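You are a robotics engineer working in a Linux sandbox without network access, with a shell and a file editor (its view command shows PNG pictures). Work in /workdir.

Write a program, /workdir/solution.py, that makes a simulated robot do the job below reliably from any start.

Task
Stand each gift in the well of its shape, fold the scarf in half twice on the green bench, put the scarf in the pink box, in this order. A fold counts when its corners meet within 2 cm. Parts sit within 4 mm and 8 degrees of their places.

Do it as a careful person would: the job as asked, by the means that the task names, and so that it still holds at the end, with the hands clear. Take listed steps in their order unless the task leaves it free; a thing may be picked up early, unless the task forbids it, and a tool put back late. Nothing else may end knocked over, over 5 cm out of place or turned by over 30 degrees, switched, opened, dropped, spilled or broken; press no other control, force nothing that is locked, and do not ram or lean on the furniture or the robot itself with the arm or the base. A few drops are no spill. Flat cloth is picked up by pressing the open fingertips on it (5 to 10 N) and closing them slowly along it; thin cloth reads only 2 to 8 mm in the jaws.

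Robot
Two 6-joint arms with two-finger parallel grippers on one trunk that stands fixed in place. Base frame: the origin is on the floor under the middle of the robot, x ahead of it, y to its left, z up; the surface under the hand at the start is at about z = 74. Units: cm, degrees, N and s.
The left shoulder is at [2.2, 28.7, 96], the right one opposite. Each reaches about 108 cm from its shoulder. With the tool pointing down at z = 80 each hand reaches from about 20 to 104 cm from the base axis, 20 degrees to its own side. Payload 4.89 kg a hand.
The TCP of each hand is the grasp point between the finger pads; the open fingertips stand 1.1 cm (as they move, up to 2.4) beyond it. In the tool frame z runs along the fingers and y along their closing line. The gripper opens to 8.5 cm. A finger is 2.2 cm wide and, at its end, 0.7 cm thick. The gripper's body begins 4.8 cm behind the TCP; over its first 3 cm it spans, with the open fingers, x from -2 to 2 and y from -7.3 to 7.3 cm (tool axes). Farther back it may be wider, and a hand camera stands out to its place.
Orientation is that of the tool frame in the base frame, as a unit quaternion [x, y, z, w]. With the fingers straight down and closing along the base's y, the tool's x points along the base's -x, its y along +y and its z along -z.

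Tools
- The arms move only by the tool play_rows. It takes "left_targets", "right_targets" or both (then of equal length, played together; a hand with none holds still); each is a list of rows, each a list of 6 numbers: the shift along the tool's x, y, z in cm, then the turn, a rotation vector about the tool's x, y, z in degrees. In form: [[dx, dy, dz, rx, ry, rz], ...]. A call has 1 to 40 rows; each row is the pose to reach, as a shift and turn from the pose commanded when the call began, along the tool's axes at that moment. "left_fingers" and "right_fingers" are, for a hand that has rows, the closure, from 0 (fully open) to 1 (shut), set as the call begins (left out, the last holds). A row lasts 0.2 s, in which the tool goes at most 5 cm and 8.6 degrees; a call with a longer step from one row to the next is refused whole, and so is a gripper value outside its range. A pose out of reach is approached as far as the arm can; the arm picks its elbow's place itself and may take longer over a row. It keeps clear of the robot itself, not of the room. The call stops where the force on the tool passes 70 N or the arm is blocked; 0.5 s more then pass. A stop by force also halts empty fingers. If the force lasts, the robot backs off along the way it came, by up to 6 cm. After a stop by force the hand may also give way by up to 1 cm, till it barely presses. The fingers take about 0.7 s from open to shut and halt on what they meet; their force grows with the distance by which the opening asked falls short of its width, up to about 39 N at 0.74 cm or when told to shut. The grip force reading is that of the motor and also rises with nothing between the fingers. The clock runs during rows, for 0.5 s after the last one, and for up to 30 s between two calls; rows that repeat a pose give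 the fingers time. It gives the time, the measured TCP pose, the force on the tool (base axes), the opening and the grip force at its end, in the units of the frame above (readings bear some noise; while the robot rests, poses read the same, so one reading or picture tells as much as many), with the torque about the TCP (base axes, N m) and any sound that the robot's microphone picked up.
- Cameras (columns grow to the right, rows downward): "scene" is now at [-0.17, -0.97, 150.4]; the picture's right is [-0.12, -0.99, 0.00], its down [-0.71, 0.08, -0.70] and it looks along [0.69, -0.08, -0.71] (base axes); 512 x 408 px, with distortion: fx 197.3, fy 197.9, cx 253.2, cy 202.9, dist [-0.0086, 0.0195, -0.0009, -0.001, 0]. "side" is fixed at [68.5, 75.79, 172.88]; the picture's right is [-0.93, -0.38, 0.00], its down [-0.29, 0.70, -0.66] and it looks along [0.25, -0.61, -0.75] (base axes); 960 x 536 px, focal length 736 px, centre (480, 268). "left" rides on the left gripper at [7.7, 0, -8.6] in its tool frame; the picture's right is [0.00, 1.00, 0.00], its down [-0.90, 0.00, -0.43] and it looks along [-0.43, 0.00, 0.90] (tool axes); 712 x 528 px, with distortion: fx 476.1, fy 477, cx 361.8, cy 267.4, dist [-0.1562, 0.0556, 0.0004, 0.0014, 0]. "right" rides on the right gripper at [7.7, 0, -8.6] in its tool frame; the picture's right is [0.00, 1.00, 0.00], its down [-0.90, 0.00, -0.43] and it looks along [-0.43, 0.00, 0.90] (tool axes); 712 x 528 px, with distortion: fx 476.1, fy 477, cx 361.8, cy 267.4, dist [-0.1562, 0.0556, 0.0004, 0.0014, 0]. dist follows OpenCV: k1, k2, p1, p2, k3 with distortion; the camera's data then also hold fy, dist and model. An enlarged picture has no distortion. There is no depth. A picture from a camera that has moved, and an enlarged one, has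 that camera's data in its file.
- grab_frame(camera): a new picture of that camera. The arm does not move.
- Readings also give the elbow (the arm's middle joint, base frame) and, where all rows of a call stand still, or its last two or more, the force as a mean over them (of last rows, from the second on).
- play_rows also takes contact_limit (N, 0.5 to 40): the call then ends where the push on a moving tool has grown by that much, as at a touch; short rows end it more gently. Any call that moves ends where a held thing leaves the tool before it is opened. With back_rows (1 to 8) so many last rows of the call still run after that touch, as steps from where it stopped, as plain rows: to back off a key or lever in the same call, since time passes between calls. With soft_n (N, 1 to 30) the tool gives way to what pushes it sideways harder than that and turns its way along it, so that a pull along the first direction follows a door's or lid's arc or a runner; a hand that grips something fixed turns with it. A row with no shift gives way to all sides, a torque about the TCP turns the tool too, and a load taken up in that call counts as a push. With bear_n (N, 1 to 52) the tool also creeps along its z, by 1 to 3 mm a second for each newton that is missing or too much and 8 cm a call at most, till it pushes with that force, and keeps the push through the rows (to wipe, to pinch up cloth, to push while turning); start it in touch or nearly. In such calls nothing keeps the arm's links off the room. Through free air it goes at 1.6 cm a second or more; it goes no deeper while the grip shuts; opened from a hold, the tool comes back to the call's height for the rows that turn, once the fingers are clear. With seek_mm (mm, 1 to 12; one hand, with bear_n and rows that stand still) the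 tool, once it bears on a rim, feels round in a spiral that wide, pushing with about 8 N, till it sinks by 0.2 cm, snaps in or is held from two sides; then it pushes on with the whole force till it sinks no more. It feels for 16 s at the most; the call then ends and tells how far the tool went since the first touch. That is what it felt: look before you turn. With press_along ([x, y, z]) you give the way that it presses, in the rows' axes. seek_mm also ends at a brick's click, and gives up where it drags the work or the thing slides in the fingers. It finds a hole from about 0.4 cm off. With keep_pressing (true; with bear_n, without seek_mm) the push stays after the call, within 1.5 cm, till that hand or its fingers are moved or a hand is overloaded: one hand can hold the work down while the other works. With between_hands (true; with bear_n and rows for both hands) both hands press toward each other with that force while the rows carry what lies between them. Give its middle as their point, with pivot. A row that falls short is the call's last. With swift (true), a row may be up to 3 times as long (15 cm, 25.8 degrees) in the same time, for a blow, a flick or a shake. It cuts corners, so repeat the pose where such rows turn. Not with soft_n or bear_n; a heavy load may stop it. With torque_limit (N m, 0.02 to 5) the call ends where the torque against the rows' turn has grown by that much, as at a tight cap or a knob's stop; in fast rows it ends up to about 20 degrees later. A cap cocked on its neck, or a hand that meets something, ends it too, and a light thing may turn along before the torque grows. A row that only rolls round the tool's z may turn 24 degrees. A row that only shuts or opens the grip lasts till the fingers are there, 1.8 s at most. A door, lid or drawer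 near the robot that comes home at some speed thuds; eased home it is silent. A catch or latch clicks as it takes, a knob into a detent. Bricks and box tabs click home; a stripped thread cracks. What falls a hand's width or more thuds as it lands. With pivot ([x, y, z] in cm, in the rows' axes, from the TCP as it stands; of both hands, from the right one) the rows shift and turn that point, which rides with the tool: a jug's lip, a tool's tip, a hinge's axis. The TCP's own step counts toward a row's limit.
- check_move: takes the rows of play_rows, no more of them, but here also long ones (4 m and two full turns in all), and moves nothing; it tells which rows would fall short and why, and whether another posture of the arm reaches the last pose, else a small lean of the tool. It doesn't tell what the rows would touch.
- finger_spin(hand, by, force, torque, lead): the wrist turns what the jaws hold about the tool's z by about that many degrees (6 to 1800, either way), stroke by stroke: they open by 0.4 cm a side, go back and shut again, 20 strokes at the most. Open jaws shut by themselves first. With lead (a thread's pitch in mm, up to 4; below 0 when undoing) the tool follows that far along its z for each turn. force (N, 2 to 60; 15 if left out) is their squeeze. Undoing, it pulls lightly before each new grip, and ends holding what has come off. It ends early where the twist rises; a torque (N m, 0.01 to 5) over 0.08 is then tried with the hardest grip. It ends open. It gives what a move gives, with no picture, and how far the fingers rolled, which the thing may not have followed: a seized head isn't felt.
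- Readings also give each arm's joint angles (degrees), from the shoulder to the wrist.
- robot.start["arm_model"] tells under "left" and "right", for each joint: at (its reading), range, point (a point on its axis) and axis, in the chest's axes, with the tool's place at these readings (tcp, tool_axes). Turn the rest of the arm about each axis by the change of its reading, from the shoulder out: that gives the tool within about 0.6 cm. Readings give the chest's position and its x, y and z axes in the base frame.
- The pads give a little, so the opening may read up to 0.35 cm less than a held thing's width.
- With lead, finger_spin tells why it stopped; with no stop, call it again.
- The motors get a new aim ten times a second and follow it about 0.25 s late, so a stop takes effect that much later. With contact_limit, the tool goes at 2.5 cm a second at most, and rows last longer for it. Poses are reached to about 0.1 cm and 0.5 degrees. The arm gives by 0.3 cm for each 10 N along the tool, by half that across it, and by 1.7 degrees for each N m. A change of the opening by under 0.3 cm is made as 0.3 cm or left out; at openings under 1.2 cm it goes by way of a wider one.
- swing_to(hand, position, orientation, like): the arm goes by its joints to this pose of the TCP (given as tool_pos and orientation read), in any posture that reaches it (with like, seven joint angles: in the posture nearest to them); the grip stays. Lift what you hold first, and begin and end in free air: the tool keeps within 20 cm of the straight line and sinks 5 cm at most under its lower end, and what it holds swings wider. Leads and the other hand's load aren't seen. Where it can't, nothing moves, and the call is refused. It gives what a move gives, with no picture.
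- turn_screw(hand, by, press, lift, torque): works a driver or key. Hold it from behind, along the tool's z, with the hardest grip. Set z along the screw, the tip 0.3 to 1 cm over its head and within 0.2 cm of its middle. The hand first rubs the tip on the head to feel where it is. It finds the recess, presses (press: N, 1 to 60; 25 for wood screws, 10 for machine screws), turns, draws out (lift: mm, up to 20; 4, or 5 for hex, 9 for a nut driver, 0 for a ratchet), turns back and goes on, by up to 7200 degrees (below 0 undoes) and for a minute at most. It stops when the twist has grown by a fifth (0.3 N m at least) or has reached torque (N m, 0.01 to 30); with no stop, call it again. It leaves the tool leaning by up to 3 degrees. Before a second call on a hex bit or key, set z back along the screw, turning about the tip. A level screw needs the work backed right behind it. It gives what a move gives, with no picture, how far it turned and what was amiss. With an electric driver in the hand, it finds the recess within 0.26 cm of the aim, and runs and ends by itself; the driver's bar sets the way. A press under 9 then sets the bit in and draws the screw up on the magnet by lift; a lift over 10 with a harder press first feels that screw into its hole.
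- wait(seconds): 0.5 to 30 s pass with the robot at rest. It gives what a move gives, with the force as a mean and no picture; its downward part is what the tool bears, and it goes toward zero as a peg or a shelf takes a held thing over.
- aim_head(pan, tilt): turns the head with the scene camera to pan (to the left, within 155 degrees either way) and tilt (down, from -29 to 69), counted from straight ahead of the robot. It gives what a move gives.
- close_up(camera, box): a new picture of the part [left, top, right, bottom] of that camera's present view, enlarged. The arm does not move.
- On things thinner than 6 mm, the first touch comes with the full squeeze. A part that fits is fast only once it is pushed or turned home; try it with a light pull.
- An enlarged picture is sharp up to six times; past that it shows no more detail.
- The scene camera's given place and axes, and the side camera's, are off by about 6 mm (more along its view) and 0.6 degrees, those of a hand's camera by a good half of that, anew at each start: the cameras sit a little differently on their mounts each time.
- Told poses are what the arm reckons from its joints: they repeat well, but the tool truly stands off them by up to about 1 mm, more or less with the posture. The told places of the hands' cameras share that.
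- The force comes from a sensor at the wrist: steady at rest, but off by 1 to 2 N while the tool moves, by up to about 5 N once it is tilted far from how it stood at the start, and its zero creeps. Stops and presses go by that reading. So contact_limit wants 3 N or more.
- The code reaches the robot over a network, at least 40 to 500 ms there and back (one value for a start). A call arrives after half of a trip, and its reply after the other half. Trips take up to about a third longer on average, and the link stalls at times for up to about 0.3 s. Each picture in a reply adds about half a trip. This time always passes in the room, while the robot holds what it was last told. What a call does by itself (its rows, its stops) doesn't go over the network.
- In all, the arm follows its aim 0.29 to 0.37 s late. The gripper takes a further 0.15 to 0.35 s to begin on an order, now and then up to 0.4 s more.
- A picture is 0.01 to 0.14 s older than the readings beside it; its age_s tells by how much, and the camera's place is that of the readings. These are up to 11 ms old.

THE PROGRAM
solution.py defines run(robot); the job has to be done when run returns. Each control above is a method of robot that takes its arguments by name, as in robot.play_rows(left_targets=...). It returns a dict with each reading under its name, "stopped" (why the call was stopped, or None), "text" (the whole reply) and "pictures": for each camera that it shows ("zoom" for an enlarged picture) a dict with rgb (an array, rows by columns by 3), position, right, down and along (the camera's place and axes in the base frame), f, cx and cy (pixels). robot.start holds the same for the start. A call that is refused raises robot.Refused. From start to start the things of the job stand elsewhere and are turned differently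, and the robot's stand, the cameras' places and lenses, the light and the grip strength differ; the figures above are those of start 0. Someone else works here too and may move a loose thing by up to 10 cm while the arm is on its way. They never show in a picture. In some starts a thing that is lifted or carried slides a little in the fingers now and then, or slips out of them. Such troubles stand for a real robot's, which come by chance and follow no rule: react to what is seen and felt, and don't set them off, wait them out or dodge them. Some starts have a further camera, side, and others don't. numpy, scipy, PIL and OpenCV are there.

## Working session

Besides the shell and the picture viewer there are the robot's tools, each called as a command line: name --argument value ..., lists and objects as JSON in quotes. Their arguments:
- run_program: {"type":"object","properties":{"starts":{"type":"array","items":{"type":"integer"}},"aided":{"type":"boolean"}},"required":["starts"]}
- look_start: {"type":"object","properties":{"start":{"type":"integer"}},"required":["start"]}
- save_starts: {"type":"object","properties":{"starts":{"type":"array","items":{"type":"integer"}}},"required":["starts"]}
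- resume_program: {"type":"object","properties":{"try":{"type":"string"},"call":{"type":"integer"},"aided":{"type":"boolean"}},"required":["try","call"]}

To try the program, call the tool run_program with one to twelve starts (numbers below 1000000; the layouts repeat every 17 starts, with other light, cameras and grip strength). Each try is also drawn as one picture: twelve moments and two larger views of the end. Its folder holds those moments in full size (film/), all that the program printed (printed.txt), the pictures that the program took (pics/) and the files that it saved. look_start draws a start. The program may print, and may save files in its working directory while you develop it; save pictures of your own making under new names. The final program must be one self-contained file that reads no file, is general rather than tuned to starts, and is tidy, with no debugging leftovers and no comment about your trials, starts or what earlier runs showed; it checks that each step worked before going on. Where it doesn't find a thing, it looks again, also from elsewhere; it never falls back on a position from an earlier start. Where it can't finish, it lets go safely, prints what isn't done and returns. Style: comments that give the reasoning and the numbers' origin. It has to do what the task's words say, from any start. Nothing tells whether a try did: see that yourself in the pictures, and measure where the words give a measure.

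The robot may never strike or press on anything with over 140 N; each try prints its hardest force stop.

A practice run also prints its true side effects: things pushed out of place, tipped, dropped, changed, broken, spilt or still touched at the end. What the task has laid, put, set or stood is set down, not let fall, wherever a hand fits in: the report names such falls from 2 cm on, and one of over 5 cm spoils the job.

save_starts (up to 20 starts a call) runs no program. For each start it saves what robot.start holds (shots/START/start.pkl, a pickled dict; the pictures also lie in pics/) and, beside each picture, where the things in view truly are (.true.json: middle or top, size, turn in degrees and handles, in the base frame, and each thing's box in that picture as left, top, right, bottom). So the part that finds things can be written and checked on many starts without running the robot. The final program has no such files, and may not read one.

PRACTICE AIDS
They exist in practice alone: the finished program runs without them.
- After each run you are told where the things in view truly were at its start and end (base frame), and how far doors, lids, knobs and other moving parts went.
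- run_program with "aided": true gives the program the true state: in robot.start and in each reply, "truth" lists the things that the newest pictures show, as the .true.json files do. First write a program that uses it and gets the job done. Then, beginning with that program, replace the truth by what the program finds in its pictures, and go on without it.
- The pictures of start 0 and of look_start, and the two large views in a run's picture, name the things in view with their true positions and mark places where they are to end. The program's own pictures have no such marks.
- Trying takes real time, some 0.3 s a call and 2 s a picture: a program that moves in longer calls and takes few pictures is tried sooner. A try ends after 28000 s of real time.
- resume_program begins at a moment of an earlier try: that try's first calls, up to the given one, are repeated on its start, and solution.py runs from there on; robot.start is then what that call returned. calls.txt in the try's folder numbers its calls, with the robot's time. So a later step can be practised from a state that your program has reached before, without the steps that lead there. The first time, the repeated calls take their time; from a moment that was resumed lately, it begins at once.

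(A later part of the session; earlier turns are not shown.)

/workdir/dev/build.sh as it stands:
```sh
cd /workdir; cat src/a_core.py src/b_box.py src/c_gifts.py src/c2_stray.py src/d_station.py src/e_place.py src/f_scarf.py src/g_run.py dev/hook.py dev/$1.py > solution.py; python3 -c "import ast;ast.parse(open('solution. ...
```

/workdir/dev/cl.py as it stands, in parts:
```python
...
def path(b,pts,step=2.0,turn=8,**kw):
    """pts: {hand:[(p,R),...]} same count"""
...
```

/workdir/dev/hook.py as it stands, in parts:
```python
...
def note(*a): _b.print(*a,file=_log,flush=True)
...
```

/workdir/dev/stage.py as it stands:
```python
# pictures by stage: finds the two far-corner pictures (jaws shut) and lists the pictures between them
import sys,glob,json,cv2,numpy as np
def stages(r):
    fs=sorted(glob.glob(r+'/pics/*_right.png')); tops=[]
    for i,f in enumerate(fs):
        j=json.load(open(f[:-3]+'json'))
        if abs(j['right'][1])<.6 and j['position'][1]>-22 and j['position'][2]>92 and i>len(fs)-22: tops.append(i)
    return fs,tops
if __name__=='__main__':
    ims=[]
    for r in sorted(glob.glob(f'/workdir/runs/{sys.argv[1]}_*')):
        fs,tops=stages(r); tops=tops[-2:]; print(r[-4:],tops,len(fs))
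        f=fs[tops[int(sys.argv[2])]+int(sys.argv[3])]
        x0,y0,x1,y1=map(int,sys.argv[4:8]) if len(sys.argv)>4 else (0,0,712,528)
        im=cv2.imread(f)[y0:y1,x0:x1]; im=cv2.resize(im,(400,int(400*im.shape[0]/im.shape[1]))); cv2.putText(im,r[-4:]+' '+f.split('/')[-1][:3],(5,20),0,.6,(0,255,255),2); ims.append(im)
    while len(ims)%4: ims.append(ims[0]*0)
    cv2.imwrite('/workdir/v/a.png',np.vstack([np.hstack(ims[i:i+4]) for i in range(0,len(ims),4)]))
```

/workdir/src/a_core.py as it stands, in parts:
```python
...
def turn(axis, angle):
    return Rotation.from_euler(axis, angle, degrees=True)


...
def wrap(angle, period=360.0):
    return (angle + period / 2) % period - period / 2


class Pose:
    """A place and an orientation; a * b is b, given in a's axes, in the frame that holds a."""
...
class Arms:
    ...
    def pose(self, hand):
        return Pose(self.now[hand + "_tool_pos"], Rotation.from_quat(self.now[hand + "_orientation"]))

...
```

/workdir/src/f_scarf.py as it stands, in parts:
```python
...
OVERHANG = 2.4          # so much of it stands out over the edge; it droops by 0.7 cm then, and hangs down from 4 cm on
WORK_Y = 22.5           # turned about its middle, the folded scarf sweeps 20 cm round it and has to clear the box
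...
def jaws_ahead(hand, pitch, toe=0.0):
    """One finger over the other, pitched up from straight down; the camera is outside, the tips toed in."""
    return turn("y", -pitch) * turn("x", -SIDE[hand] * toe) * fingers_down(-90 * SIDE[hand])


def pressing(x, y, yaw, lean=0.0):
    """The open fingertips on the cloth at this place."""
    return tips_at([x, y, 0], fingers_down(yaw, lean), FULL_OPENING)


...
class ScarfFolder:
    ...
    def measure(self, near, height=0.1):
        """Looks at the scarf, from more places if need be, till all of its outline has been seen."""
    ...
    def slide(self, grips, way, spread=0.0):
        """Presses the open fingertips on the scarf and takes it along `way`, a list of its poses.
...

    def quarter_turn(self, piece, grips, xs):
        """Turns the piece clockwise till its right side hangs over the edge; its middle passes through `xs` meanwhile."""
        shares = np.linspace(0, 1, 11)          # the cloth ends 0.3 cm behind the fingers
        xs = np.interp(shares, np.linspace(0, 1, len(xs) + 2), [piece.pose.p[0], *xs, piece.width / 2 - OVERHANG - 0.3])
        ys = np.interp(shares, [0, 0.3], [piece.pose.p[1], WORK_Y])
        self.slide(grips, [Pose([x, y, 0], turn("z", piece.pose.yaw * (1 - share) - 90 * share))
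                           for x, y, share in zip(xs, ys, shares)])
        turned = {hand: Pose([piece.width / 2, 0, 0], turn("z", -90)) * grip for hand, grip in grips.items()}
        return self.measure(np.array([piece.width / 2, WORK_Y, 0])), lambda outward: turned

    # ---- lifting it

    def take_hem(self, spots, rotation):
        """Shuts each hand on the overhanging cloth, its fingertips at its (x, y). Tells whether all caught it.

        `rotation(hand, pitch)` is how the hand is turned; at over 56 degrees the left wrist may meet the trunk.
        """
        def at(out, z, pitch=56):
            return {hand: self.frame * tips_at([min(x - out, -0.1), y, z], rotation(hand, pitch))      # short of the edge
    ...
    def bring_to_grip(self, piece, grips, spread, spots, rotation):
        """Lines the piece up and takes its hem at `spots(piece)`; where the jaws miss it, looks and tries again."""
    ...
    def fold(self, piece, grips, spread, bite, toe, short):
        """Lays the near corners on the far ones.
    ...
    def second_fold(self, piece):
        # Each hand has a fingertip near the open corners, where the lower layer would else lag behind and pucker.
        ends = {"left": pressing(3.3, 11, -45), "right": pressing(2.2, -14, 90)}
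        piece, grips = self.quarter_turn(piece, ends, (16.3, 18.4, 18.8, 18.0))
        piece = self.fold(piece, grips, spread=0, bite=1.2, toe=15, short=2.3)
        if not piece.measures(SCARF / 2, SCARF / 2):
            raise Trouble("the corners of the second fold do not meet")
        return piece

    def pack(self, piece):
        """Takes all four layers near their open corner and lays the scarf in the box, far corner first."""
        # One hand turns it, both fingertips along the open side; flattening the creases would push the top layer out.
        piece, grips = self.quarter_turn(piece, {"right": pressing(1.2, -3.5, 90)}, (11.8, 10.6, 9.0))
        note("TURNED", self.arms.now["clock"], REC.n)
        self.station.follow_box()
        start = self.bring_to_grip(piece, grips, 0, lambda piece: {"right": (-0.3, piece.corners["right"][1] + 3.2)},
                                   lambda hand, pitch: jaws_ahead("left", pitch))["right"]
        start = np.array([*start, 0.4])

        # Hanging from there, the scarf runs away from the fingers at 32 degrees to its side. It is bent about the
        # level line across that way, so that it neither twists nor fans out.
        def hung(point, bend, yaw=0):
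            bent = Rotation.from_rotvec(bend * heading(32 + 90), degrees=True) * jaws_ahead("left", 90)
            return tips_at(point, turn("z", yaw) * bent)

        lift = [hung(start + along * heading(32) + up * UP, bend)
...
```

```bash
cd /workdir && for d in runs/07[3-9]_* runs/08[01]_*; do [ -f $d/log.txt ] && { echo -n "$(basename $d): "; grep -h "^  hem" $d/log.txt | python3 -c "
import sys,re
for l in sys.stdin: print(re.findall(r'\((\d[\d.]*), \[',l),end=' ')
print()"; }; done; grep -v "STOP\|slid" runs/081_start1773/log.txt | cut -c1-220 | sed -n 20,60p
```

```text
073_start3019: 
074_start3019: 
075_start3019: 
076_start3019: 
077_start3019: 
078_start3019: ['0.17', '0.17'] ['0.19'] 
079_start3019: 
080_start3019: 
081_start1735: ['0.16', '0.16'] ['0.16', '0.16'] ['0.29'] 
081_start1773: ['0.15', '0.15'] ['0.15', '0.15'] ['0.24'] 
081_start2042: ['0.17', '0.17'] ['0.17', '0.17'] ['0.23'] 
081_start2044: ['0.16', '0.12'] ['0.16', '0.16'] ['0.2'] 
081_start2047: ['0.13', '0.16'] ['0.16', '0.16'] ['0.19'] 
081_start3009: ['0.16', '0.16'] ['0.16', '0.16'] ['0.28'] 
081_start3010: ['0.16', '0.16'] ['0.16', '0.16'] ['0.26'] 
081_start3012: ['0.15', '0.15'] ['0.15', '0.15'] ['0.25'] 
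081_start3015: 
081_start3018: 
081_start3019: 
081_start3020: ['0.16', '0.16'] ['0.16', '0.16'] ['0.24'] 
     pressed [[33.4, 13.9, 0.2], [-2.2, 13.7, 0.4], [-0.7, 12.5, 0.0], [33.6, 13.6, 0.0]] d [35.6, 34.1, 0.4, 2.0, 35.8, 34.3] top 1.5
  piece [15.64 22.38] 1.0 36.37 18.05 near [-2.51 30.29] [-2.29 13.18] views 1
     true [[33.3, 13.9, 0.1], [-2.3, 13.8, -0.2], [-1.3, 13.0, -0.1], [33.6, 13.6, 0.0]] d [35.6, 34.6, 0.4, 1.3, 35.9, 34.9] top 1.5
     under [[33.3, 13.9, 0.1], [-2.3, 13.7, -0.2], [-1.3, 13.0, -0.1], [33.6, 13.6, 0.0]] d [35.6, 34.6, 0.4, 1.2, 35.9, 34.9] top 1.3
     lifted [[33.3, 13.9, 0.1], [-2.3, 13.7, 0.3], [-1.3, 13.0, 0.0], [33.6, 13.6, 0.0]] d [35.6, 34.6, 0.4, 1.3, 35.9, 34.9] top 1.7
  hem [(0.15, [0.1, 0.5, -0.3], array([-0.03, -0.01, -0.06])), (0.15, [2.8, -2.2, 1.7], array([-0.03,  0.01,  0.09]))]
     gripped [[33.2, 14.1, 0.1], [-2.1, 13.7, 1.0], [-1.2, 12.9, 0.2], [33.6, 13.8, 0.0]] d [35.3, 34.4, 0.5, 1.4, 35.7, 34.8] top 1.3
  far corner [20.54 13.18  0.1 ] [21.15 13.18  0.1 ] 2.6754266560291486 14.3072497261355
     top [[20.4, 14.3, 0.1], [4.2, 13.7, 14.4], [-1.8, 22.5, 3.1], [21.0, 14.5, 0.0]] d [21.6, 23.9, 0.6, 15.5, 22.1, 24.4] top 14.6
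     over [[20.9, 14.5, 0.1], [18.9, 14.8, 4.1], [18.6, 14.3, 2.3], [21.0, 14.5, 0.0]] d [4.5, 3.2, 0.1, 1.9, 4.6, 3.3] top 4.3
  piece [12.68 23.27] 0.0 18.0 17.7 near [ 4.28 30.77] [ 3.83 14.43] views 1
     true [[20.9, 14.5, 0.1], [21.6, 15.0, 0.0], [19.8, 14.5, 0.2], [21.0, 14.5, 0.0]] d [0.9, 1.1, 0.1, 1.9, 0.8, 1.2] top 3.5
FOLD 2 112
     pressed [[-2.3, 14.1, 0.3], [-1.9, 13.4, 0.4], [-2.4, 15.2, 0.3], [-2.5, 13.9, -0.2]] d [0.8, 1.1, 0.6, 1.9, 1.0, 1.4] top 3.5
  piece [ 6.15 22.6 ] 0.0 17.85 18.45 near [-2.77 31.67] [-2.47 13.38] views 1
     true [[-2.3, 14.0, -0.5], [-1.9, 13.3, -0.4], [-2.5, 15.1, -0.5], [-2.5, 13.9, -0.6]] d [0.8, 1.1, 0.2, 1.9, 0.9, 1.2] top 3.5
TURNED 243.7 124
  sight [ 84.06 -18.48  73.99] 0 0.84
     under [[-2.4, 14.0, -0.4], [-1.9, 13.3, -0.3], [-2.5, 15.1, -0.4], [-2.4, 13.9, -0.6]] d [0.9, 1.1, 0.2, 1.9, 0.8, 1.2] top 3.5
     lifted [[-2.3, 14.0, 0.8], [-1.9, 13.3, 0.7], [-2.5, 15.0, 1.0], [-2.4, 13.9, 0.8]] d [0.8, 1.0, 0.1, 1.8, 0.8, 1.1] top 3.5
  hem [(0.24, [3.2, -1.7, 4.5], array([0.  , 0.  , 0.05]))]
     gripped [[-2.1, 14.1, 1.7], [-1.8, 13.3, 1.5], [-2.3, 15.1, 1.8], [-2.2, 14.0, 1.7]] d [0.9, 1.0, 0.1, 1.9, 0.8, 1.1] top 3.5
     hang [[6.0, 19.6, 27.3], [6.5, 18.8, 27.3], [5.5, 20.4, 26.9], [6.0, 19.4, 27.6]] d [0.9, 1.0, 0.4, 1.9, 0.8, 1.3] top 27.6
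     laid [[33.8, -18.9, 4.7], [34.7, -18.7, 4.2], [32.9, -19.0, 5.0], [34.3, -19.0, 4.8]] d [1.0, 1.0, 0.5, 2.0, 0.8, 1.4] top 5.0
  piece [ 26.23 -12.81] -3.9 17.96 17.65 near [18.76 -5.1 ] [ 16.84 -20.88] views 1
     true [[33.7, -21.9, 0.5], [34.4, -21.2, 0.6], [32.6, -22.0, 0.5], [34.1, -22.2, 0.4]] d [1.0, 1.1, 0.5, 2.0, 1.1, 1.5] top 4.3
  in box [9.83 9.79 0.4 ]
DONE 148
```

```bash
cd /workdir && cat dev/sum3.py; python3 dev/sum3.py 081; ls runs | cut -c1-3 | uniq -c | tail -22; cat dev/g24.py
```

```text
import glob,re,sys,numpy as np
np.set_printoptions(precision=1,suppress=True,linewidth=200,sign=' ')
for r in sorted(sum([glob.glob(f'/workdir/runs/{a}_*') for a in sys.argv[1:]],[])):
    L=open(r+'/log.txt').read().split('\n'); st=0; out=[]; prev=None; extra=[]
    for l in L:
        if l.startswith('FOLD 1'): st=1; out.append('f1 %s%s'%(c[1,:2]-c[2,:2],c[0,:2]-c[3,:2]))
        m=re.match(r'\s+(\w+) (\[\[.*\]\]) d (\[.*\])',l)
        if m:
            c=np.array(eval(m[2]))
            if prev and prev[0]=='pressed' and np.abs(c-prev[1])[:,:2].max()>.6: extra.append('LIFT moved %s'%(c-prev[1])[:,:2].tolist())
            prev=(m[1],c)
            if st==1 and m[1]=='true': out.append('turn %s%s'%(c[1,:2]-c[2,:2],c[0,:2]-c[3,:2])); st=2
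            if st==2 and m[1]=='top': out.append('top %s %.1f'%(c[0,:2]-c[3,:2],yaw)); st=3
            if st==3 and m[1]=='true': out.append('f2 %.1f %s'%(max(eval(m[3])),np.round(c[:3,:2]-c[3,:2],1).tolist())); st=4
            last=m
        f=re.match(r'  far corner \[.*?\] \[.*?\] (\S+)',l)
        if f: yaw=float(f[1])
        if l.startswith('DONE'): out.append('end %.1f'%max(eval(last[3])))
        if re.search('TROUBLE|STOP|SOUND|MOVED',l) and 't-shirt' not in l: extra.append(l[:170])
    print(r[-4:],'|'.join(out),'sl',sum(l.startswith('  slid None') for l in L),'h',sum(l.startswith('  hem') for l in L))
    for e in extra: print('       ',e)
1735 f1 [-0.5  0.3][-0.3 -0.3]|turn [ 0.1  0.5][-0.3  0.4]|top [ 0.3  0.6] -5.1|f2 1.1 [[0.8, 0.8], [0.5, 0.6], [0.5, 0.1]]|end 1.2 sl 3 h 3
1773 f1 [-0.4  0.1][-0.3 -0.1]|turn [-1.   0.8][-0.3  0.3]|top [-0.6 -0.2] 2.7|f2 1.9 [[-0.1, 0.0], [0.6, 0.5], [-1.2, 0.0]]|end 2.0 sl 3 h 3
        LIFT moved [[-0.10000000000000142, 0.0], [-0.09999999999999964, 0.10000000000000142], [-0.6000000000000001, 0.5], [0.0, 0.0]]
2042 f1 [-0.3  0. ][-0.3 -0.1]|turn [-0.2  0.3][-0.1  0.3]|top [-0.1  0.3] -0.3|f2 1.1 [[0.5, 0.6], [0.1, 0.2], [-0.3, -0.2]]|end 1.1 sl 3 h 3
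2044 f1 [-0.3  0. ][-0.3 -0.2]|turn [-0.2  0.4][-0.2  0.2]|top [-0.2  0.4] 0.0|f2 0.9 [[0.1, 0.5], [-0.3, 0.4], [-0.5, 0.0]]|end 1.0 sl 3 h 3
           STOP call 83 158.8 stopped in row 3 (right hand): the held thing left the tool; the commanded pose is now the measured one
2047 f1 [-0.2  0.1][-0.4 -0.1]|turn [-0.1  0.5][-0.1  0.4]|top [-0.1  0.4] -0.7|f2 0.9 [[0.3, 0.5], [0.6, 0.6], [0.2, 0.0]]|end 0.8 sl 3 h 3
3009 f1 [-0.5  0.1][-0.6 -0.2]|turn [-0.1  0.7][-0.2  0.6]|top [-0.2  0.6] -0.3|f2 0.9 [[0.1, 0.7], [0.3, 0.8], [0.2, 0.2]]|end 1.1 sl 4 h 3
3010 f1 [-0.2  0.1][-0.4 -0.1]|turn [-0.1  0.1][-0.1  0.4]|top [ 0.   0.5] 0.0|f2 1.0 [[0.5, 0.7], [0.1, 0.0], [-0.1, -0.1]]|end 1.1 sl 3 h 3
3012 f1 [-0.3  0.2][-0.5 -0.1]|turn [ 0.1  0.4][-0.2  0.5]|top [ 0.2  0.7] -3.5|f2 1.4 [[0.6, 1.0], [-0.2, 0.2], [-0.2, -0.2]]|end 1.6 sl 3 h 3
3015  sl 5 h 0
           MOVED pill box [67.3, 0.8, 75.2] [62.5, -0.6, 75.2] 1 call 39 pic 8
           SOUND 40 ['heard: thud']
           MOVED pill box [62.5, -0.6, 75.2] [88.2, 0.1, 1.2] 180 call 46 pic 9
        LIFT moved [[-0.19999999999999996, -0.3999999999999986], [-1.1, -0.2999999999999998], [0.0, 0.0], [-0.29999999999999716, 0.0]]
        LIFT moved [[0.0, -0.7000000000000028], [0.5, -0.2999999999999998], [0.0, 0.0], [-0.5, 0.10000000000000142]]
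        TROUBLE the scarf could not be lined up with the bench's edge 128
3018  sl 5 h 0
           MOVED pill box [60.9, -6.5, 75.2] [59.5, -6.9, 75.2] 0 call 41 pic 10
        LIFT moved [[-0.10000000000000009, -0.7000000000000028], [-0.8, -0.20000000000000018], [-0.09999999999999787, 0.0], [-0.5, 0.10000000000000142]]
        LIFT moved [[0.0, -0.3999999999999986], [0.6000000000000001, -0.09999999999999964], [0.0, 0.0], [-0.3000000000000007, 0.0]]
        TROUBLE the scarf could not be lined up with the bench's edge 128
3019  sl 5 h 0
           MOVED ring box [61.2, -0.5, 75.5] [59.0, -2.0, 75.5] 0 call 38 pic 8
        LIFT moved [[0.0, -1.1000000000000014], [-0.30000000000000004, -0.2999999999999998], [0.0, 0.10000000000000053], [-0.8999999999999986, 0.10000000000000142]]
        LIFT moved [[0.5999999999999996, -0.6000000000000014], [-0.09999999999999987, -0.09999999999999964], [-0.09999999999999787, -0.10000000000000009], [-0.3000000000000007, 0.0]]
        TROUBLE the scarf could not be lined up with the bench's edge 123
3020 f1 [-0.5  0. ][-0.2 -0.2]|turn [-0.2  0.7][-0.3  0.2]|top [-0.1  0.2] -0.6|f2 1.1 [[0.2, 0.4], [1.0, 0.5], [0.5, -0.2]]|end 1.2 sl 3 h 3
      1 061
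      1 062
      1 063
     11 064
     12 065
      1 066
      1 067
      1 068
      1 069
      1 070
      1 071
     12 072
      1 073
      1 074
      1 075
      1 076
      1 077
      1 078
      1 079
      1 080
     12 081
     12 082
def run(robot):
    R=Rec(robot); S=Station(R); R.job=S; S.survey()
    try:
        F=ScarfFolder(S); p=F.first_fold(); note('FOLD 1',R.n); p=F.second_fold(p); note('FOLD 2',R.n); F.pack(p); note('DONE',R.n)
    except Trouble as e: note('TROUBLE',e,R.n); R.grab_frame(camera='scene')
```

```bash
cd /workdir && cp -r src dev/src_v3 && python3 - <<'E'
p='src/f_scarf.py'; s=open(p).read()
old=s[s.index('    def quarter_turn('):s.index('    # ---- lifting it')]
new='''    def quarter_turn(self, piece, grips, xs):
        """Turns the piece clockwise till its right side lies along the edge; its middle passes through `xs` meanwhile."""
        shares = np.linspace(0, 1, 11)
        xs = np.interp(shares, np.linspace(0, 1, len(xs) + 1), [piece.pose.p[0], *xs])
        ys = np.interp(shares, [0, 0.3], [piece.pose.p[1], WORK_Y])
        self.slide(grips, [Pose([x, y, 0], turn("z", piece.pose.yaw * (1 - share) - 90 * share))
                           for x, y, share in zip(xs, ys, shares)])
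        return self.measure(np.array([piece.width / 2, WORK_Y, 0]))

'''
s=s.replace(old,new)
old=s[s.index('        # Each hand has a fingertip near the open corners'):s.index('        piece = self.fold(piece, grips, spread=0, bite=1.2')]
new='''        # The lower layer lags and puckers where it is pushed far ahead of the fingers. So each hand has a fingertip near
        # an open corner, and for the turn the right one stands on the very hem; only then does it make room for the edge.
        ends = {"left": pressing(3.3, 11, -45), "right": pressing(3.0, 1.5 - piece.width / 2, 90)}
        piece = self.quarter_turn(piece, ends, (16.3, 18.4, 18.8, 18.6, piece.width / 2))
        ends = {"left": pressing(29, -3.3, -135), "right": pressing(4, -2.6, 0)}
'''
s=s.replace(old,new)
s=s.replace("piece = self.fold(piece, grips, spread=0, bite=1.2,","piece = self.fold(piece, lambda outward: ends, spread=0, bite=1.2,")
old=s[s.index('        piece, grips = self.quarter_turn(piece, {"right"'):s.index('        note("TURNED"')]
new='''        xs = (11.8, 10.6, 9.0, piece.width / 2 - OVERHANG - 0.3)       # the cloth ends 0.3 cm behind the fingers
        piece = self.quarter_turn(piece, {"right": pressing(1.2, -3.5, 90)}, xs)
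'''
s=s.replace(old,new)
old=s[s.index('        start = self.bring_to_grip(piece, grips, 0'):s.index('        start = np.array([*start, 0.4])')]
new='''        start = self.bring_to_grip(piece, lambda outward: {"right": pressing(5.5, -1.2, 0)}, 0,
                                   lambda piece: {"right": (-0.3, piece.corners["right"][1] + 3.2)},
                                   lambda hand, pitch: jaws_ahead("left", pitch))["right"]
'''
s=s.replace(old,new)
open(p,'w').write(s)
E
python3 - <<'E'
import sys; sys.path.insert(0,'/workdir/dev')
from replay import *
for w,g in ((36,S.pressing(3.3,11,-45)),(36,S.pressing(2.2,-14,90)),(18,S.pressing(1.2,-3.5,90))):
    t=S.Pose([w/2,0,0],S.turn('z',-90))*g; print(t.p,S.wrap(t.yaw-180))
E
sed -n 1,200p dev/sum3.py >/dev/null; sh dev/build.sh g24
```

```text
[29.  -3.3  1.1] -135.0
[ 4.  -2.2  1.1] 0.0
[ 5.5 -1.2  1.1] 0.0
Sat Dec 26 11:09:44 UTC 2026
```

run_program --starts '[1735,1773,2042,2044,2047,3009,3010,3012,3020,4016,4017,4020]' --aided true

```text
start 1735: the program ran to its end; ended at 278 s after 181 calls; force stops 0; side effects: none; picture: runs/083_start1735/film.png
truly, at the start (base frame, cm): ring box middle [62.0, -3.7, 75.5], turned 144.0 degrees; scent bottle middle [60.1, -14.9, 76.2], turned -123.0 degrees; pill box middle [65.7, -15.8, 75.2], turned 114.0 degrees; lipstick case middle [64.2, -24.0, 77.2], turned 21.0 degrees; scarf ring middle [66.7, -38.5, 75.2], turned -24.0 degrees; brooch box middle [78.7, -48.4, 75.4], turned -71.0 degrees; locket box middle [63.7, -32.2, 75.3], turned -20.0 degrees; scarf middle [78.0, 26.6, 74.1], its own corners [[57.7, 41.4, 74.0], [62.6, 6.6, 74.0], [98.3, 11.5, 74.0], [93.3, 46.6, 74.0]], 100% lying open; green bench top [92.7,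 -12.5, 74.0], turned -90.0 degrees; pink box top [84.0, -12.5, 74.4], turned -90.0 degrees
truly, at the end (base frame, cm): ring box middle [62.0, -3.7, 75.5], turned 144.0 degrees; scent bottle middle [60.1, -14.9, 76.2], turned -123.0 degrees; pill box middle [65.7, -15.8, 75.2], turned 114.0 degrees; lipstick case middle [64.2, -24.0, 77.2], turned 21.0 degrees; scarf ring middle [66.7, -38.5, 75.2], turned -24.0 degrees; brooch box middle [78.7, -48.4, 75.4], turned -71.0 degrees; locket box middle [63.7, -32.2, 75.3], turned -20.0 degrees; scarf middle [83.9, -12.9, 74.9], its own corners [[92.4, -21.1, 74.5], [91.5, -21.6, 74.5], [91.3, -21.6, 74.5], [91.5, -21.8, 74.4]], 24% lying open; green bench top [92.7, -12.5, 74.0], turned -90.0 degrees; pink box top [84.0, -12.5, 74.4], turned -90.0 degrees; pink box middle [84.0, -18.5, 75.5], turned -90.0 degrees; folded teal t-shirt middle [78.6, 67.9, 79.2], turned -91.0 degrees; folded teal t-shirt middle [79.4, 67.3, 77.1], turned -89.0 degrees

start 1773: the program ran to its end; ended at 354 s after 183 calls; force stops 0; side effects: none; picture: runs/083_start1773/film.png
truly, at the start (base frame, cm): ring box middle [66.8, -6.8, 75.5], turned -90.0 degrees; scent bottle middle [64.0, 1.1, 76.2], turned 151.0 degrees; pill box middle [63.1, -13.2, 75.2], turned -101.0 degrees; lipstick case middle [73.5, -41.6, 77.2], turned -36.0 degrees; scarf ring middle [59.8, -5.3, 75.2], turned 21.0 degrees; brooch box middle [63.8, -32.4, 75.4], turned 65.0 degrees; locket box middle [66.8, -24.5, 75.3], turned -112.0 degrees; scarf middle [77.8, 24.3, 74.1], its own corners [[57.8, 39.4, 74.0], [62.1, 4.5, 74.0], [97.8, 8.9, 74.0], [93.5, 44.1, 74.0]], 100% lying open; green bench top [92.7, -12.5,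 74.0], turned -90.0 degrees; pink box top [84.0, -12.5, 74.4], turned -90.0 degrees; pink box middle [84.0, -18.5, 75.5], turned -90.0 degrees
truly, at the end (base frame, cm): ring box middle [66.8, -6.8, 75.5], turned -90.0 degrees; scent bottle middle [64.0, 1.1, 76.2], turned 151.0 degrees; pill box middle [63.1, -13.2, 75.2], turned -101.0 degrees; lipstick case middle [73.5, -41.6, 77.2], turned -36.0 degrees; scarf ring middle [59.8, -5.3, 75.2], turned 21.0 degrees; brooch box middle [63.8, -32.4, 75.4], turned 65.0 degrees; locket box middle [66.8, -24.5, 75.3], turned -112.0 degrees; scarf middle [83.9, -12.5, 74.9], its own corners [[92.3, -20.5, 74.4], [91.9, -21.0, 75.0], [91.5, -21.7, 75.1], [92.3, -20.9, 74.4]], 25% lying open; green bench top [92.7, -12.5, 74.0], turned -90.0 degrees; pink box top [84.0, -12.5, 74.4], turned -90.0 degrees; pink box middle [84.0, -18.5, 75.5], turned -90.0 degrees; folded teal t-shirt middle [78.6, 67.9, 79.2], turned -91.0 degrees; folded teal t-shirt middle [79.4, 67.3, 77.1], turned -89.0 degrees

start 2042: the program ran to its end; ended at 298 s after 173 calls; force stops 0; side effects: none; picture: runs/083_start2042/film.png
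truly, at the start (base frame, cm): ring box middle [65.0, -48.8, 75.5], turned -170.0 degrees; scent bottle middle [80.0, -67.4, 76.2], turned -59.0 degrees; pill box middle [66.0, -25.0, 75.2], turned -168.0 degrees; lipstick case middle [61.2, -33.4, 77.2], turned 146.0 degrees; scarf ring middle [66.1, -18.8, 75.2], turned -141.0 degrees; brooch box middle [64.8, -70.1, 75.4], turned -99.0 degrees; locket box middle [67.5, -59.5, 75.3], turned 179.0 degrees; scarf middle [82.0, 6.3, 74.1], its own corners [[61.7, 21.1, 74.0], [66.6, -13.7, 74.0], [102.3, -8.7, 74.0], [97.3, 26.4, 74.0]], 100% lying open; green bench top [92.7, -32.5, 74.0], turned -90.0 degrees; pink box top [84.0, -32.5, 74.4], turned -90.0 degrees
truly, at the end (base frame, cm): ring box middle [65.0, -48.8, 75.5], turned -170.0 degrees; scent bottle middle [80.0, -67.4, 76.2], turned -59.0 degrees; pill box middle [66.0, -25.0, 75.2], turned -168.0 degrees; lipstick case middle [61.2, -33.4, 77.2], turned 146.0 degrees; scarf ring middle [66.1, -18.8, 75.2], turned -141.0 degrees; brooch box middle [64.8, -70.1, 75.4], turned -99.0 degrees; locket box middle [67.5, -59.5, 75.3], turned 179.0 degrees; scarf middle [83.8, -32.4, 74.9], its own corners [[92.2, -40.7, 74.5], [91.3, -40.7, 74.5], [91.0, -41.3, 74.6], [92.1, -41.2, 74.4]], 25% lying open; green bench top [92.7, -32.5, 74.0], turned -90.0 degrees; pink box top [84.0, -32.5, 74.4], turned -90.0 degrees; pink box middle [84.0, -38.5, 75.5], turned -90.0 degrees; folded teal t-shirt middle [78.6, 48.0, 79.2], turned -91.0 degrees; folded teal t-shirt middle [79.3, 47.4, 77.1], turned -89.0 degrees; folded teal t-shirt middle [79.2, 47.7, 75.0], turned -89.0 degrees

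start 2044: the program ran to its end; ended at 349 s after 179 calls; force stops 0; side effects: none; picture: runs/083_start2044/film.png
truly, at the start (base frame, cm): ring box middle [65.6, -23.2, 75.5], turned 67.0 degrees; scent bottle middle [67.1, -36.7, 76.2], turned 130.0 degrees; pill box middle [64.3, -13.7, 75.2], turned -26.0 degrees; lipstick case middle [60.9, -54.0, 77.2], turned 68.0 degrees; scarf ring middle [67.7, -56.6, 75.2], turned -68.0 degrees; brooch box middle [62.6, -47.4, 75.4], turned 69.0 degrees; locket box middle [66.2, -30.0, 75.3], turned -21.0 degrees; scarf middle [84.4, 13.3, 74.1], its own corners [[65.1, 29.4, 74.0], [67.8, -5.7, 74.0], [103.7, -3.0, 74.0], [101.0, 32.4, 74.0]], 100% lying open; green bench top [92.8, -22.5, 74.0], turned -90.0 degrees; pink box top [84.0, -22.5, 74.4], turned -90.0 degrees; pink box middle [84.0, -28.5, 75.5], turned -90.0 degrees
truly, at the end (base frame, cm): ring box middle [65.6, -23.2, 75.5], turned 67.0 degrees; scent bottle middle [67.1, -36.7, 76.2], turned 130.0 degrees; pill box middle [64.3, -13.7, 75.2], turned -26.0 degrees; lipstick case middle [60.9, -54.0, 77.2], turned 68.0 degrees; scarf ring middle [67.7, -56.6, 75.2], turned -68.0 degrees; brooch box middle [62.6, -47.4, 75.4], turned 69.0 degrees; locket box middle [66.2, -30.0, 75.3], turned -21.0 degrees; scarf middle [83.5, -22.6, 74.9], its own corners [[92.3, -30.4, 74.6], [91.6, -30.4, 75.4], [90.7, -31.5, 75.4], [92.2, -30.6, 74.4]], 25% lying open; green bench top [92.8, -22.5, 74.0], turned -90.0 degrees; pink box top [84.0, -22.5, 74.4], turned -90.0 degrees; pink box middle [84.0, -28.5, 75.5], turned -90.0 degrees; folded teal t-shirt middle [78.6, 58.0, 79.2], turned -91.0 degrees; folded teal t-shirt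 middle [79.3, 57.4, 77.1], turned -89.0 degrees; folded teal t-shirt middle [79.2, 57.7, 75.0], turned -89.0 degrees

start 2047: the program ran to its end; ended at 320 s after 177 calls; force stops 0; side effects: none; picture: runs/083_start2047/film.png
truly, at the start (base frame, cm): ring box middle [60.8, -14.6, 75.5], turned -74.0 degrees; scent bottle middle [64.6, -46.4, 76.2], turned 46.0 degrees; pill box middle [64.0, -3.5, 75.2], turned 1.0 degrees; lipstick case middle [75.7, -52.6, 77.2], turned -64.0 degrees; scarf ring middle [66.5, -15.7, 75.2], turned 20.0 degrees; brooch box middle [81.5, -49.6, 75.4], turned -109.0 degrees; locket box middle [59.4, -30.5, 75.3], turned 130.0 degrees; scarf middle [85.1, 19.9, 74.1], its own corners [[66.5, 36.8, 74.0], [67.7, 1.6, 74.0], [103.7, 2.8, 74.0], [102.4, 38.3, 74.0]], 100% lying open; green bench top [92.8, -17.5, 74.0], turned -90.0 degrees; pink box top [84.0, -17.5, 74.4], turned -90.0 degrees
truly, at the end (base frame, cm): ring box middle [60.8, -14.6, 75.5], turned -74.0 degrees; scent bottle middle [64.6, -46.4, 76.2], turned 46.0 degrees; pill box middle [64.0, -3.5, 75.2], turned 1.0 degrees; lipstick case middle [75.7, -52.6, 77.2], turned -64.0 degrees; scarf ring middle [66.5, -15.7, 75.2], turned 20.0 degrees; brooch box middle [81.5, -49.6, 75.4], turned -109.0 degrees; locket box middle [59.4, -30.5, 75.3], turned 130.0 degrees; scarf middle [83.6, -17.5, 75.0], its own corners [[91.6, -25.5, 75.3], [91.3, -25.6, 75.3], [91.3, -26.2, 75.4], [91.8, -26.2, 74.4]], 25% lying open; green bench top [92.8, -17.5, 74.0], turned -90.0 degrees; pink box top [84.0, -17.5, 74.4], turned -90.0 degrees; pink box middle [84.0, -23.5, 75.5], turned -90.0 degrees; folded teal t-shirt middle [78.6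, 63.0, 79.2], turned -91.0 degrees; folded teal t-shirt middle [79.3, 62.4, 77.1], turned -89.0 degrees; folded teal t-shirt middle [79.2, 62.7, 75.0], turned -89.0 degrees

start 3009: the program ran to its end; ended at 300 s after 183 calls; force stops 0; side effects: none; picture: runs/083_start3009/film.png
truly, at the start (base frame, cm): ring box middle [64.5, -3.8, 75.5], turned -91.0 degrees; scent bottle middle [64.9, -12.4, 76.2], turned -100.0 degrees; pill box middle [63.1, 3.1, 75.2], turned -67.0 degrees; lipstick case middle [59.0, -5.2, 77.2], turned -105.0 degrees; scarf ring middle [64.1, -19.3, 75.2], turned -83.0 degrees; brooch box middle [61.7, -44.4, 75.4], turned 164.0 degrees; locket box middle [78.8, -44.8, 75.3], turned -104.0 degrees; scarf middle [84.3, 24.1, 74.1], its own corners [[65.8, 41.1, 74.0], [66.8, 5.9, 74.0], [102.8, 6.8, 74.0], [101.8, 42.3, 74.0]], 100% lying open; green bench top [92.7, -12.5, 74.0], turned -90.0 degrees; pink box top [84.0, -12.5, 74.4], turned -90.0 degrees; pink box middle [84.0, -18.5, 75.5], turned -90.0 degrees
truly, at the end (base frame, cm): ring box middle [64.5, -3.8, 75.5], turned -91.0 degrees; scent bottle middle [64.9, -12.4, 76.2], turned -100.0 degrees; pill box middle [63.1, 3.1, 75.2], turned -67.0 degrees; lipstick case middle [59.0, -5.2, 77.2], turned -105.0 degrees; scarf ring middle [64.1, -19.3, 75.2], turned -83.0 degrees; brooch box middle [61.7, -44.4, 75.4], turned 164.0 degrees; locket box middle [78.8, -44.8, 75.3], turned -104.0 degrees; scarf middle [83.3, -12.6, 74.9], its own corners [[92.0, -20.4, 74.5], [90.6, -21.0, 74.6], [90.7, -21.1, 74.6], [91.3, -21.7, 74.4]], 25% lying open; green bench top [92.7, -12.5, 74.0], turned -90.0 degrees; pink box top [84.0, -12.5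, 74.4], turned -90.0 degrees; pink box middle [84.0, -18.5, 75.5], turned -90.0 degrees; folded teal t-shirt middle [78.6, 67.9, 79.2], turned -91.0 degrees; folded teal t-shirt middle [79.4, 67.3, 77.1], turned -89.0 degrees

start 3010: the program ran to its end; ended at 332 s after 196 calls; force stops 0; side effects: none; picture: runs/083_start3010/film.png
truly, at the start (base frame, cm): ring box middle [62.0, -3.7, 75.5], turned 144.0 degrees; scent bottle middle [60.1, -14.9, 76.2], turned -123.0 degrees; pill box middle [65.7, -15.8, 75.2], turned 114.0 degrees; lipstick case middle [64.2, -24.0, 77.2], turned 21.0 degrees; scarf ring middle [66.7, -38.5, 75.2], turned -24.0 degrees; brooch box middle [78.7, -48.4, 75.4], turned -71.0 degrees; locket box middle [63.7, -32.2, 75.3], turned -20.0 degrees; scarf middle [78.0, 26.6, 74.1], its own corners [[57.7, 41.4, 74.0], [62.6, 6.6, 74.0], [98.3, 11.5, 74.0], [93.3, 46.6, 74.0]], 100% lying open; green bench top [92.7, -12.5, 74.0], turned -90.0 degrees; pink box top [84.0, -12.5, 74.4], turned -90.0 degrees; pink box middle [84.0, -18.5, 75.5], turned -90.0 degrees
truly, at the end (base frame, cm): ring box middle [62.0, -3.7, 75.5], turned 144.0 degrees; scent bottle middle [60.1, -14.9, 76.2], turned -123.0 degrees; pill box middle [65.7, -15.8, 75.2], turned 114.0 degrees; lipstick case middle [64.2, -24.0, 77.2], turned 21.0 degrees; scarf ring middle [66.7, -38.5, 75.2], turned -24.0 degrees; brooch box middle [78.7, -48.4, 75.4], turned -71.0 degrees; locket box middle [63.7, -32.2, 75.3], turned -20.0 degrees; scarf middle [84.1, -12.8, 74.9], its own corners [[92.3, -21.5, 74.5], [91.7, -21.6, 74.5], [90.1, -22.3, 74.7], [92.3, -21.8, 74.4]], 26% lying open; green bench top [92.7, -12.5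, 74.0], turned -90.0 degrees; pink box top [84.0, -12.5, 74.4], turned -90.0 degrees; pink box middle [84.0, -18.5, 75.5], turned -90.0 degrees; folded teal t-shirt middle [78.6, 67.9, 79.2], turned -91.0 degrees; folded teal t-shirt middle [79.4, 67.3, 77.1], turned -89.0 degrees

start 3012: the program ran to its end; ended at 296 s after 181 calls; force stops 0; side effects: none; picture: runs/083_start3012/film.png
truly, at the start (base frame, cm): ring box middle [68.6, -27.8, 75.5], turned -161.0 degrees; scent bottle middle [68.8, -18.6, 76.2], turned 99.0 degrees; pill box middle [66.8, -12.3, 75.2], turned 74.0 degrees; lipstick case middle [89.1, -63.2, 77.2], turned -77.0 degrees; scarf ring middle [81.7, -55.8, 75.2], turned 116.0 degrees; brooch box middle [76.6, -67.1, 75.4], turned 72.0 degrees; locket box middle [67.1, -51.1, 75.3], turned -157.0 degrees; scarf middle [91.5, 10.9, 74.1], its own corners [[71.7, 26.4, 74.0], [75.4, -8.6, 74.0], [111.3, -4.8, 74.0], [107.5, 30.4, 74.0]], 100% lying open; green bench top [97.8, -27.5, 74.0], turned -90.0 degrees; pink box top [89.0, -27.5, 74.4], turned -90.0 degrees
truly, at the end (base frame, cm): ring box middle [68.6, -27.8, 75.5], turned -161.0 degrees; scent bottle middle [68.8, -18.6, 76.2], turned 99.0 degrees; pill box middle [66.8, -12.3, 75.2], turned 74.0 degrees; lipstick case middle [89.1, -63.2, 77.2], turned -77.0 degrees; scarf ring middle [81.7, -55.8, 75.2], turned 116.0 degrees; brooch box middle [76.6, -67.1, 75.4], turned 72.0 degrees; locket box middle [67.1, -51.1, 75.3], turned -157.0 degrees; scarf middle [88.6, -27.7, 74.9], its own corners [[97.0, -35.7, 74.5], [96.7, -35.8, 74.5], [96.3, -36.5, 74.6], [96.4, -36.3, 74.4]], 25% lying open; green bench top [97.8, -27.5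, 74.0], turned -90.0 degrees; pink box top [89.0, -27.5, 74.4], turned -90.0 degrees; pink box middle [89.0, -33.5, 75.5], turned -90.0 degrees; folded teal t-shirt middle [83.6, 53.0, 79.2], turned -91.0 degrees; folded teal t-shirt middle [84.3, 52.4, 77.1], turned -89.0 degrees; folded teal t-shirt middle [84.2, 52.7, 75.0], turned -89.0 degrees

start 3020: the program ran to its end; ended at 305 s after 184 calls; force stops 0; side effects: none; picture: runs/083_start3020/film.png
truly, at the start (base frame, cm): ring box middle [68.0, -0.1, 75.5], turned 142.0 degrees; scent bottle middle [61.1, -19.2, 76.2], turned -167.0 degrees; pill box middle [61.9, 0.2, 75.2], turned 5.0 degrees; lipstick case middle [65.5, -32.1, 77.2], turned 15.0 degrees; scarf ring middle [63.2, -12.4, 75.2], turned 40.0 degrees; brooch box middle [63.7, -26.6, 75.4], turned 39.0 degrees; locket box middle [69.8, -51.5, 75.3], turned -26.0 degrees; scarf middle [80.5, 26.1, 74.1], its own corners [[61.0, 41.8, 74.0], [64.2, 6.8, 74.0], [100.0, 10.1, 74.0], [96.8, 45.4, 74.0]], 100% lying open; green bench top [92.7, -12.5, 74.0], turned -90.0 degrees; pink box top [84.0, -12.5, 74.4], turned -90.0 degrees; pink box middle [84.0, -18.5, 75.5], turned -90.0 degrees
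truly, at the end (base frame, cm): ring box middle [68.0, -0.1, 75.5], turned 142.0 degrees; scent bottle middle [61.1, -19.2, 76.2], turned -167.0 degrees; pill box middle [61.9, 0.2, 75.2], turned 5.0 degrees; lipstick case middle [65.5, -32.1, 77.2], turned 15.0 degrees; scarf ring middle [63.2, -12.4, 75.2], turned 40.0 degrees; brooch box middle [63.7, -26.6, 75.4], turned 39.0 degrees; locket box middle [69.8, -51.5, 75.3], turned -26.0 degrees; scarf middle [83.7, -12.6, 74.9], its own corners [[91.5, -21.3, 74.5], [91.9, -21.3, 74.4], [91.5, -21.7, 74.5], [91.4, -21.8, 74.4]], 25% lying open; green bench top [92.7, -12.5, 74.0], turned -90.0 degrees; pink box top [84.0, -12.6, 74.4], turned -90.0 degrees; pink box middle [84.0, -18.6, 75.5], turned -90.0 degrees; folded teal t-shirt middle [78.6, 67.9, 79.2], turned -91.0 degrees; folded teal t-shirt middle [79.4, 67.3, 77.1], turned -89.0 degrees

start 4016: the program ran to its end; ended at 301 s after 186 calls; force stops 0; side effects: none; picture: runs/083_start4016/film.png
truly, at the start (base frame, cm): ring box middle [65.6, -23.2, 75.5], turned 67.0 degrees; scent bottle middle [67.1, -36.7, 76.2], turned 130.0 degrees; pill box middle [64.3, -13.8, 75.2], turned -26.0 degrees; lipstick case middle [60.9, -54.1, 77.2], turned 68.0 degrees; scarf ring middle [67.7, -56.6, 75.2], turned -68.0 degrees; brooch box middle [62.6, -47.5, 75.4], turned 69.0 degrees; locket box middle [66.1, -30.1, 75.3], turned -21.0 degrees; scarf middle [84.4, 13.3, 74.1], its own corners [[65.1, 29.3, 74.0], [67.8, -5.7, 74.0], [103.7, -3.0, 74.0], [101.0, 32.3, 74.0]], 100% lying open; green bench top [92.7, -22.5, 74.0], turned -90.0 degrees; pink box top [84.0, -22.5, 74.4], turned -90.0 degrees; pink box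 middle [84.0, -28.5, 75.5], turned -90.0 degrees; ink pad lid middle [35.0, -76.3, 79.4], turned to -0.0 degrees (shut 0.0, open 175.0); ink pad middle [35.0, -76.4, 78.6], turned 180.0 degrees
truly, at the end (base frame, cm): ring box middle [65.6, -23.2, 75.5], turned 67.0 degrees; scent bottle middle [67.1, -36.7, 76.2], turned 130.0 degrees; pill box middle [64.3, -13.8, 75.2], turned -26.0 degrees; lipstick case middle [60.9, -54.1, 77.2], turned 68.0 degrees; scarf ring middle [67.7, -56.6, 75.2], turned -68.0 degrees; brooch box middle [62.6, -47.5, 75.4], turned 69.0 degrees; locket box middle [66.1, -30.1, 75.3], turned -21.0 degrees; scarf middle [83.9, -22.7, 74.9], its own corners [[92.2, -30.8, 74.4], [91.9, -31.3, 74.4], [90.2, -32.2, 74.5], [92.1, -31.1, 74.4]], 25% lying open; green bench top [92.7, -22.5, 74.0], turned -90.0 degrees; pink box top [84.0, -22.5, 74.4], turned -90.0 degrees; pink box middle [84.0, -28.5, 75.5], turned -90.0 degrees; folded teal t-shirt middle [78.6, 57.9, 79.2], turned -91.0 degrees; folded teal t-shirt middle [79.4, 57.3, 77.1], turned -89.0 degrees; folded teal t-shirt middle [79.2, 57.7, 75.0], turned -89.0 degrees
truly, parts that move: ink pad lid turns from 0 (shut) to 175 (open) degrees: -0 at the start, -0 to -0 on the way, -0 at the end

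start 4017: the program ran to its end; ended at 287 s after 182 calls; force stops 0; side effects: none; picture: runs/083_start4017/film.png
truly, at the start (base frame, cm): ring box middle [66.8, -6.8, 75.5], turned -90.0 degrees; scent bottle middle [64.0, 1.1, 76.2], turned 151.0 degrees; pill box middle [63.1, -13.2, 75.2], turned -101.0 degrees; lipstick case middle [73.5, -41.6, 77.2], turned -36.0 degrees; scarf ring middle [59.8, -5.3, 75.2], turned 21.0 degrees; brooch box middle [63.8, -32.4, 75.4], turned 65.0 degrees; locket box middle [66.8, -24.5, 75.3], turned -112.0 degrees; scarf middle [77.8, 24.3, 74.1], its own corners [[57.8, 39.4, 74.0], [62.1, 4.5, 74.0], [97.8, 8.9, 74.0], [93.5, 44.1, 74.0]], 100% lying open; green bench top [92.7, -12.5, 74.0], turned -90.0 degrees; pink box top [84.0, -12.5, 74.4], turned -90.0 degrees; pink box middle [84.0, -18.5, 75.5], turned -90.0 degrees
truly, at the end (base frame, cm): ring box middle [66.8, -6.8, 75.5], turned -90.0 degrees; scent bottle middle [64.0, 1.1, 76.2], turned 151.0 degrees; pill box middle [63.1, -13.2, 75.2], turned -101.0 degrees; lipstick case middle [73.5, -41.6, 77.2], turned -36.0 degrees; scarf ring middle [59.8, -5.3, 75.2], turned 21.0 degrees; brooch box middle [63.8, -32.4, 75.4], turned 65.0 degrees; locket box middle [66.8, -24.5, 75.3], turned -112.0 degrees; scarf middle [84.0, -12.9, 75.0], its own corners [[91.8, -21.3, 74.4], [91.4, -21.3, 76.0], [89.3, -22.5, 75.6], [91.7, -21.8, 74.4]], 25% lying open; green bench top [92.7, -12.5, 74.0], turned -90.0 degrees; pink box top [84.0, -12.5, 74.4], turned -90.0 degrees; pink box middle [84.0, -18.5, 75.5], turned -90.0 degrees; folded teal t-shirt middle [78.6, 67.9, 79.2], turned -91.0 degrees; folded teal t-shirt middle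 [79.4, 67.3, 77.1], turned -89.0 degrees

start 4020: the program ran to its end; ended at 312 s after 172 calls; force stops 0; side effects: none; picture: runs/083_start4020/film.png
truly, at the start (base frame, cm): ring box middle [60.8, -26.5, 75.5], turned -117.0 degrees; scent bottle middle [66.5, -27.3, 76.2], turned -60.0 degrees; pill box middle [68.7, -19.9, 75.2], turned -176.0 degrees; lipstick case middle [66.9, -61.2, 77.2], turned 118.0 degrees; scarf ring middle [68.2, -46.7, 75.2], turned -15.0 degrees; brooch box middle [61.6, -49.8, 75.4], turned 92.0 degrees; locket box middle [63.2, -39.5, 75.3], turned -157.0 degrees; scarf middle [84.9, 6.7, 74.1], its own corners [[64.2, 20.9, 74.0], [70.1, -13.7, 74.0], [105.6, -7.8, 74.0], [99.7, 27.2, 74.0]], 100% lying open; green bench top [92.8, -32.5, 74.0], turned -90.0 degrees; pink box top [84.0, -32.5, 74.4], turned -90.0 degrees; pink box middle [84.0, -38.5, 75.5], turned -90.0 degrees
truly, at the end (base frame, cm): ring box middle [60.8, -26.5, 75.5], turned -117.0 degrees; scent bottle middle [66.5, -27.3, 76.2], turned -60.0 degrees; pill box middle [68.7, -19.9, 75.2], turned -176.0 degrees; lipstick case middle [66.9, -61.2, 77.2], turned 118.0 degrees; scarf ring middle [68.2, -46.7, 75.2], turned -15.0 degrees; brooch box middle [61.6, -49.8, 75.4], turned 92.0 degrees; locket box middle [63.2, -39.5, 75.3], turned -157.0 degrees; scarf middle [83.8, -32.5, 74.8], its own corners [[92.1, -40.7, 74.5], [91.7, -41.0, 74.9], [91.6, -41.1, 74.9], [92.0, -41.1, 74.5]], 25% lying open; green bench top [92.8, -32.5, 74.0], turned -90.0 degrees; pink box top [84.0, -32.5, 74.4], turned -90.0 degrees; pink box middle [84.0, -38.5, 75.5], turned -90.0 degrees; folded teal t-shirt middle [78.6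, 48.0, 79.2], turned -91.0 degrees; folded teal t-shirt middle [79.3, 47.4, 77.1], turned -89.0 degrees; folded teal t-shirt middle [79.2, 47.7, 75.0], turned -89.0 degrees
```

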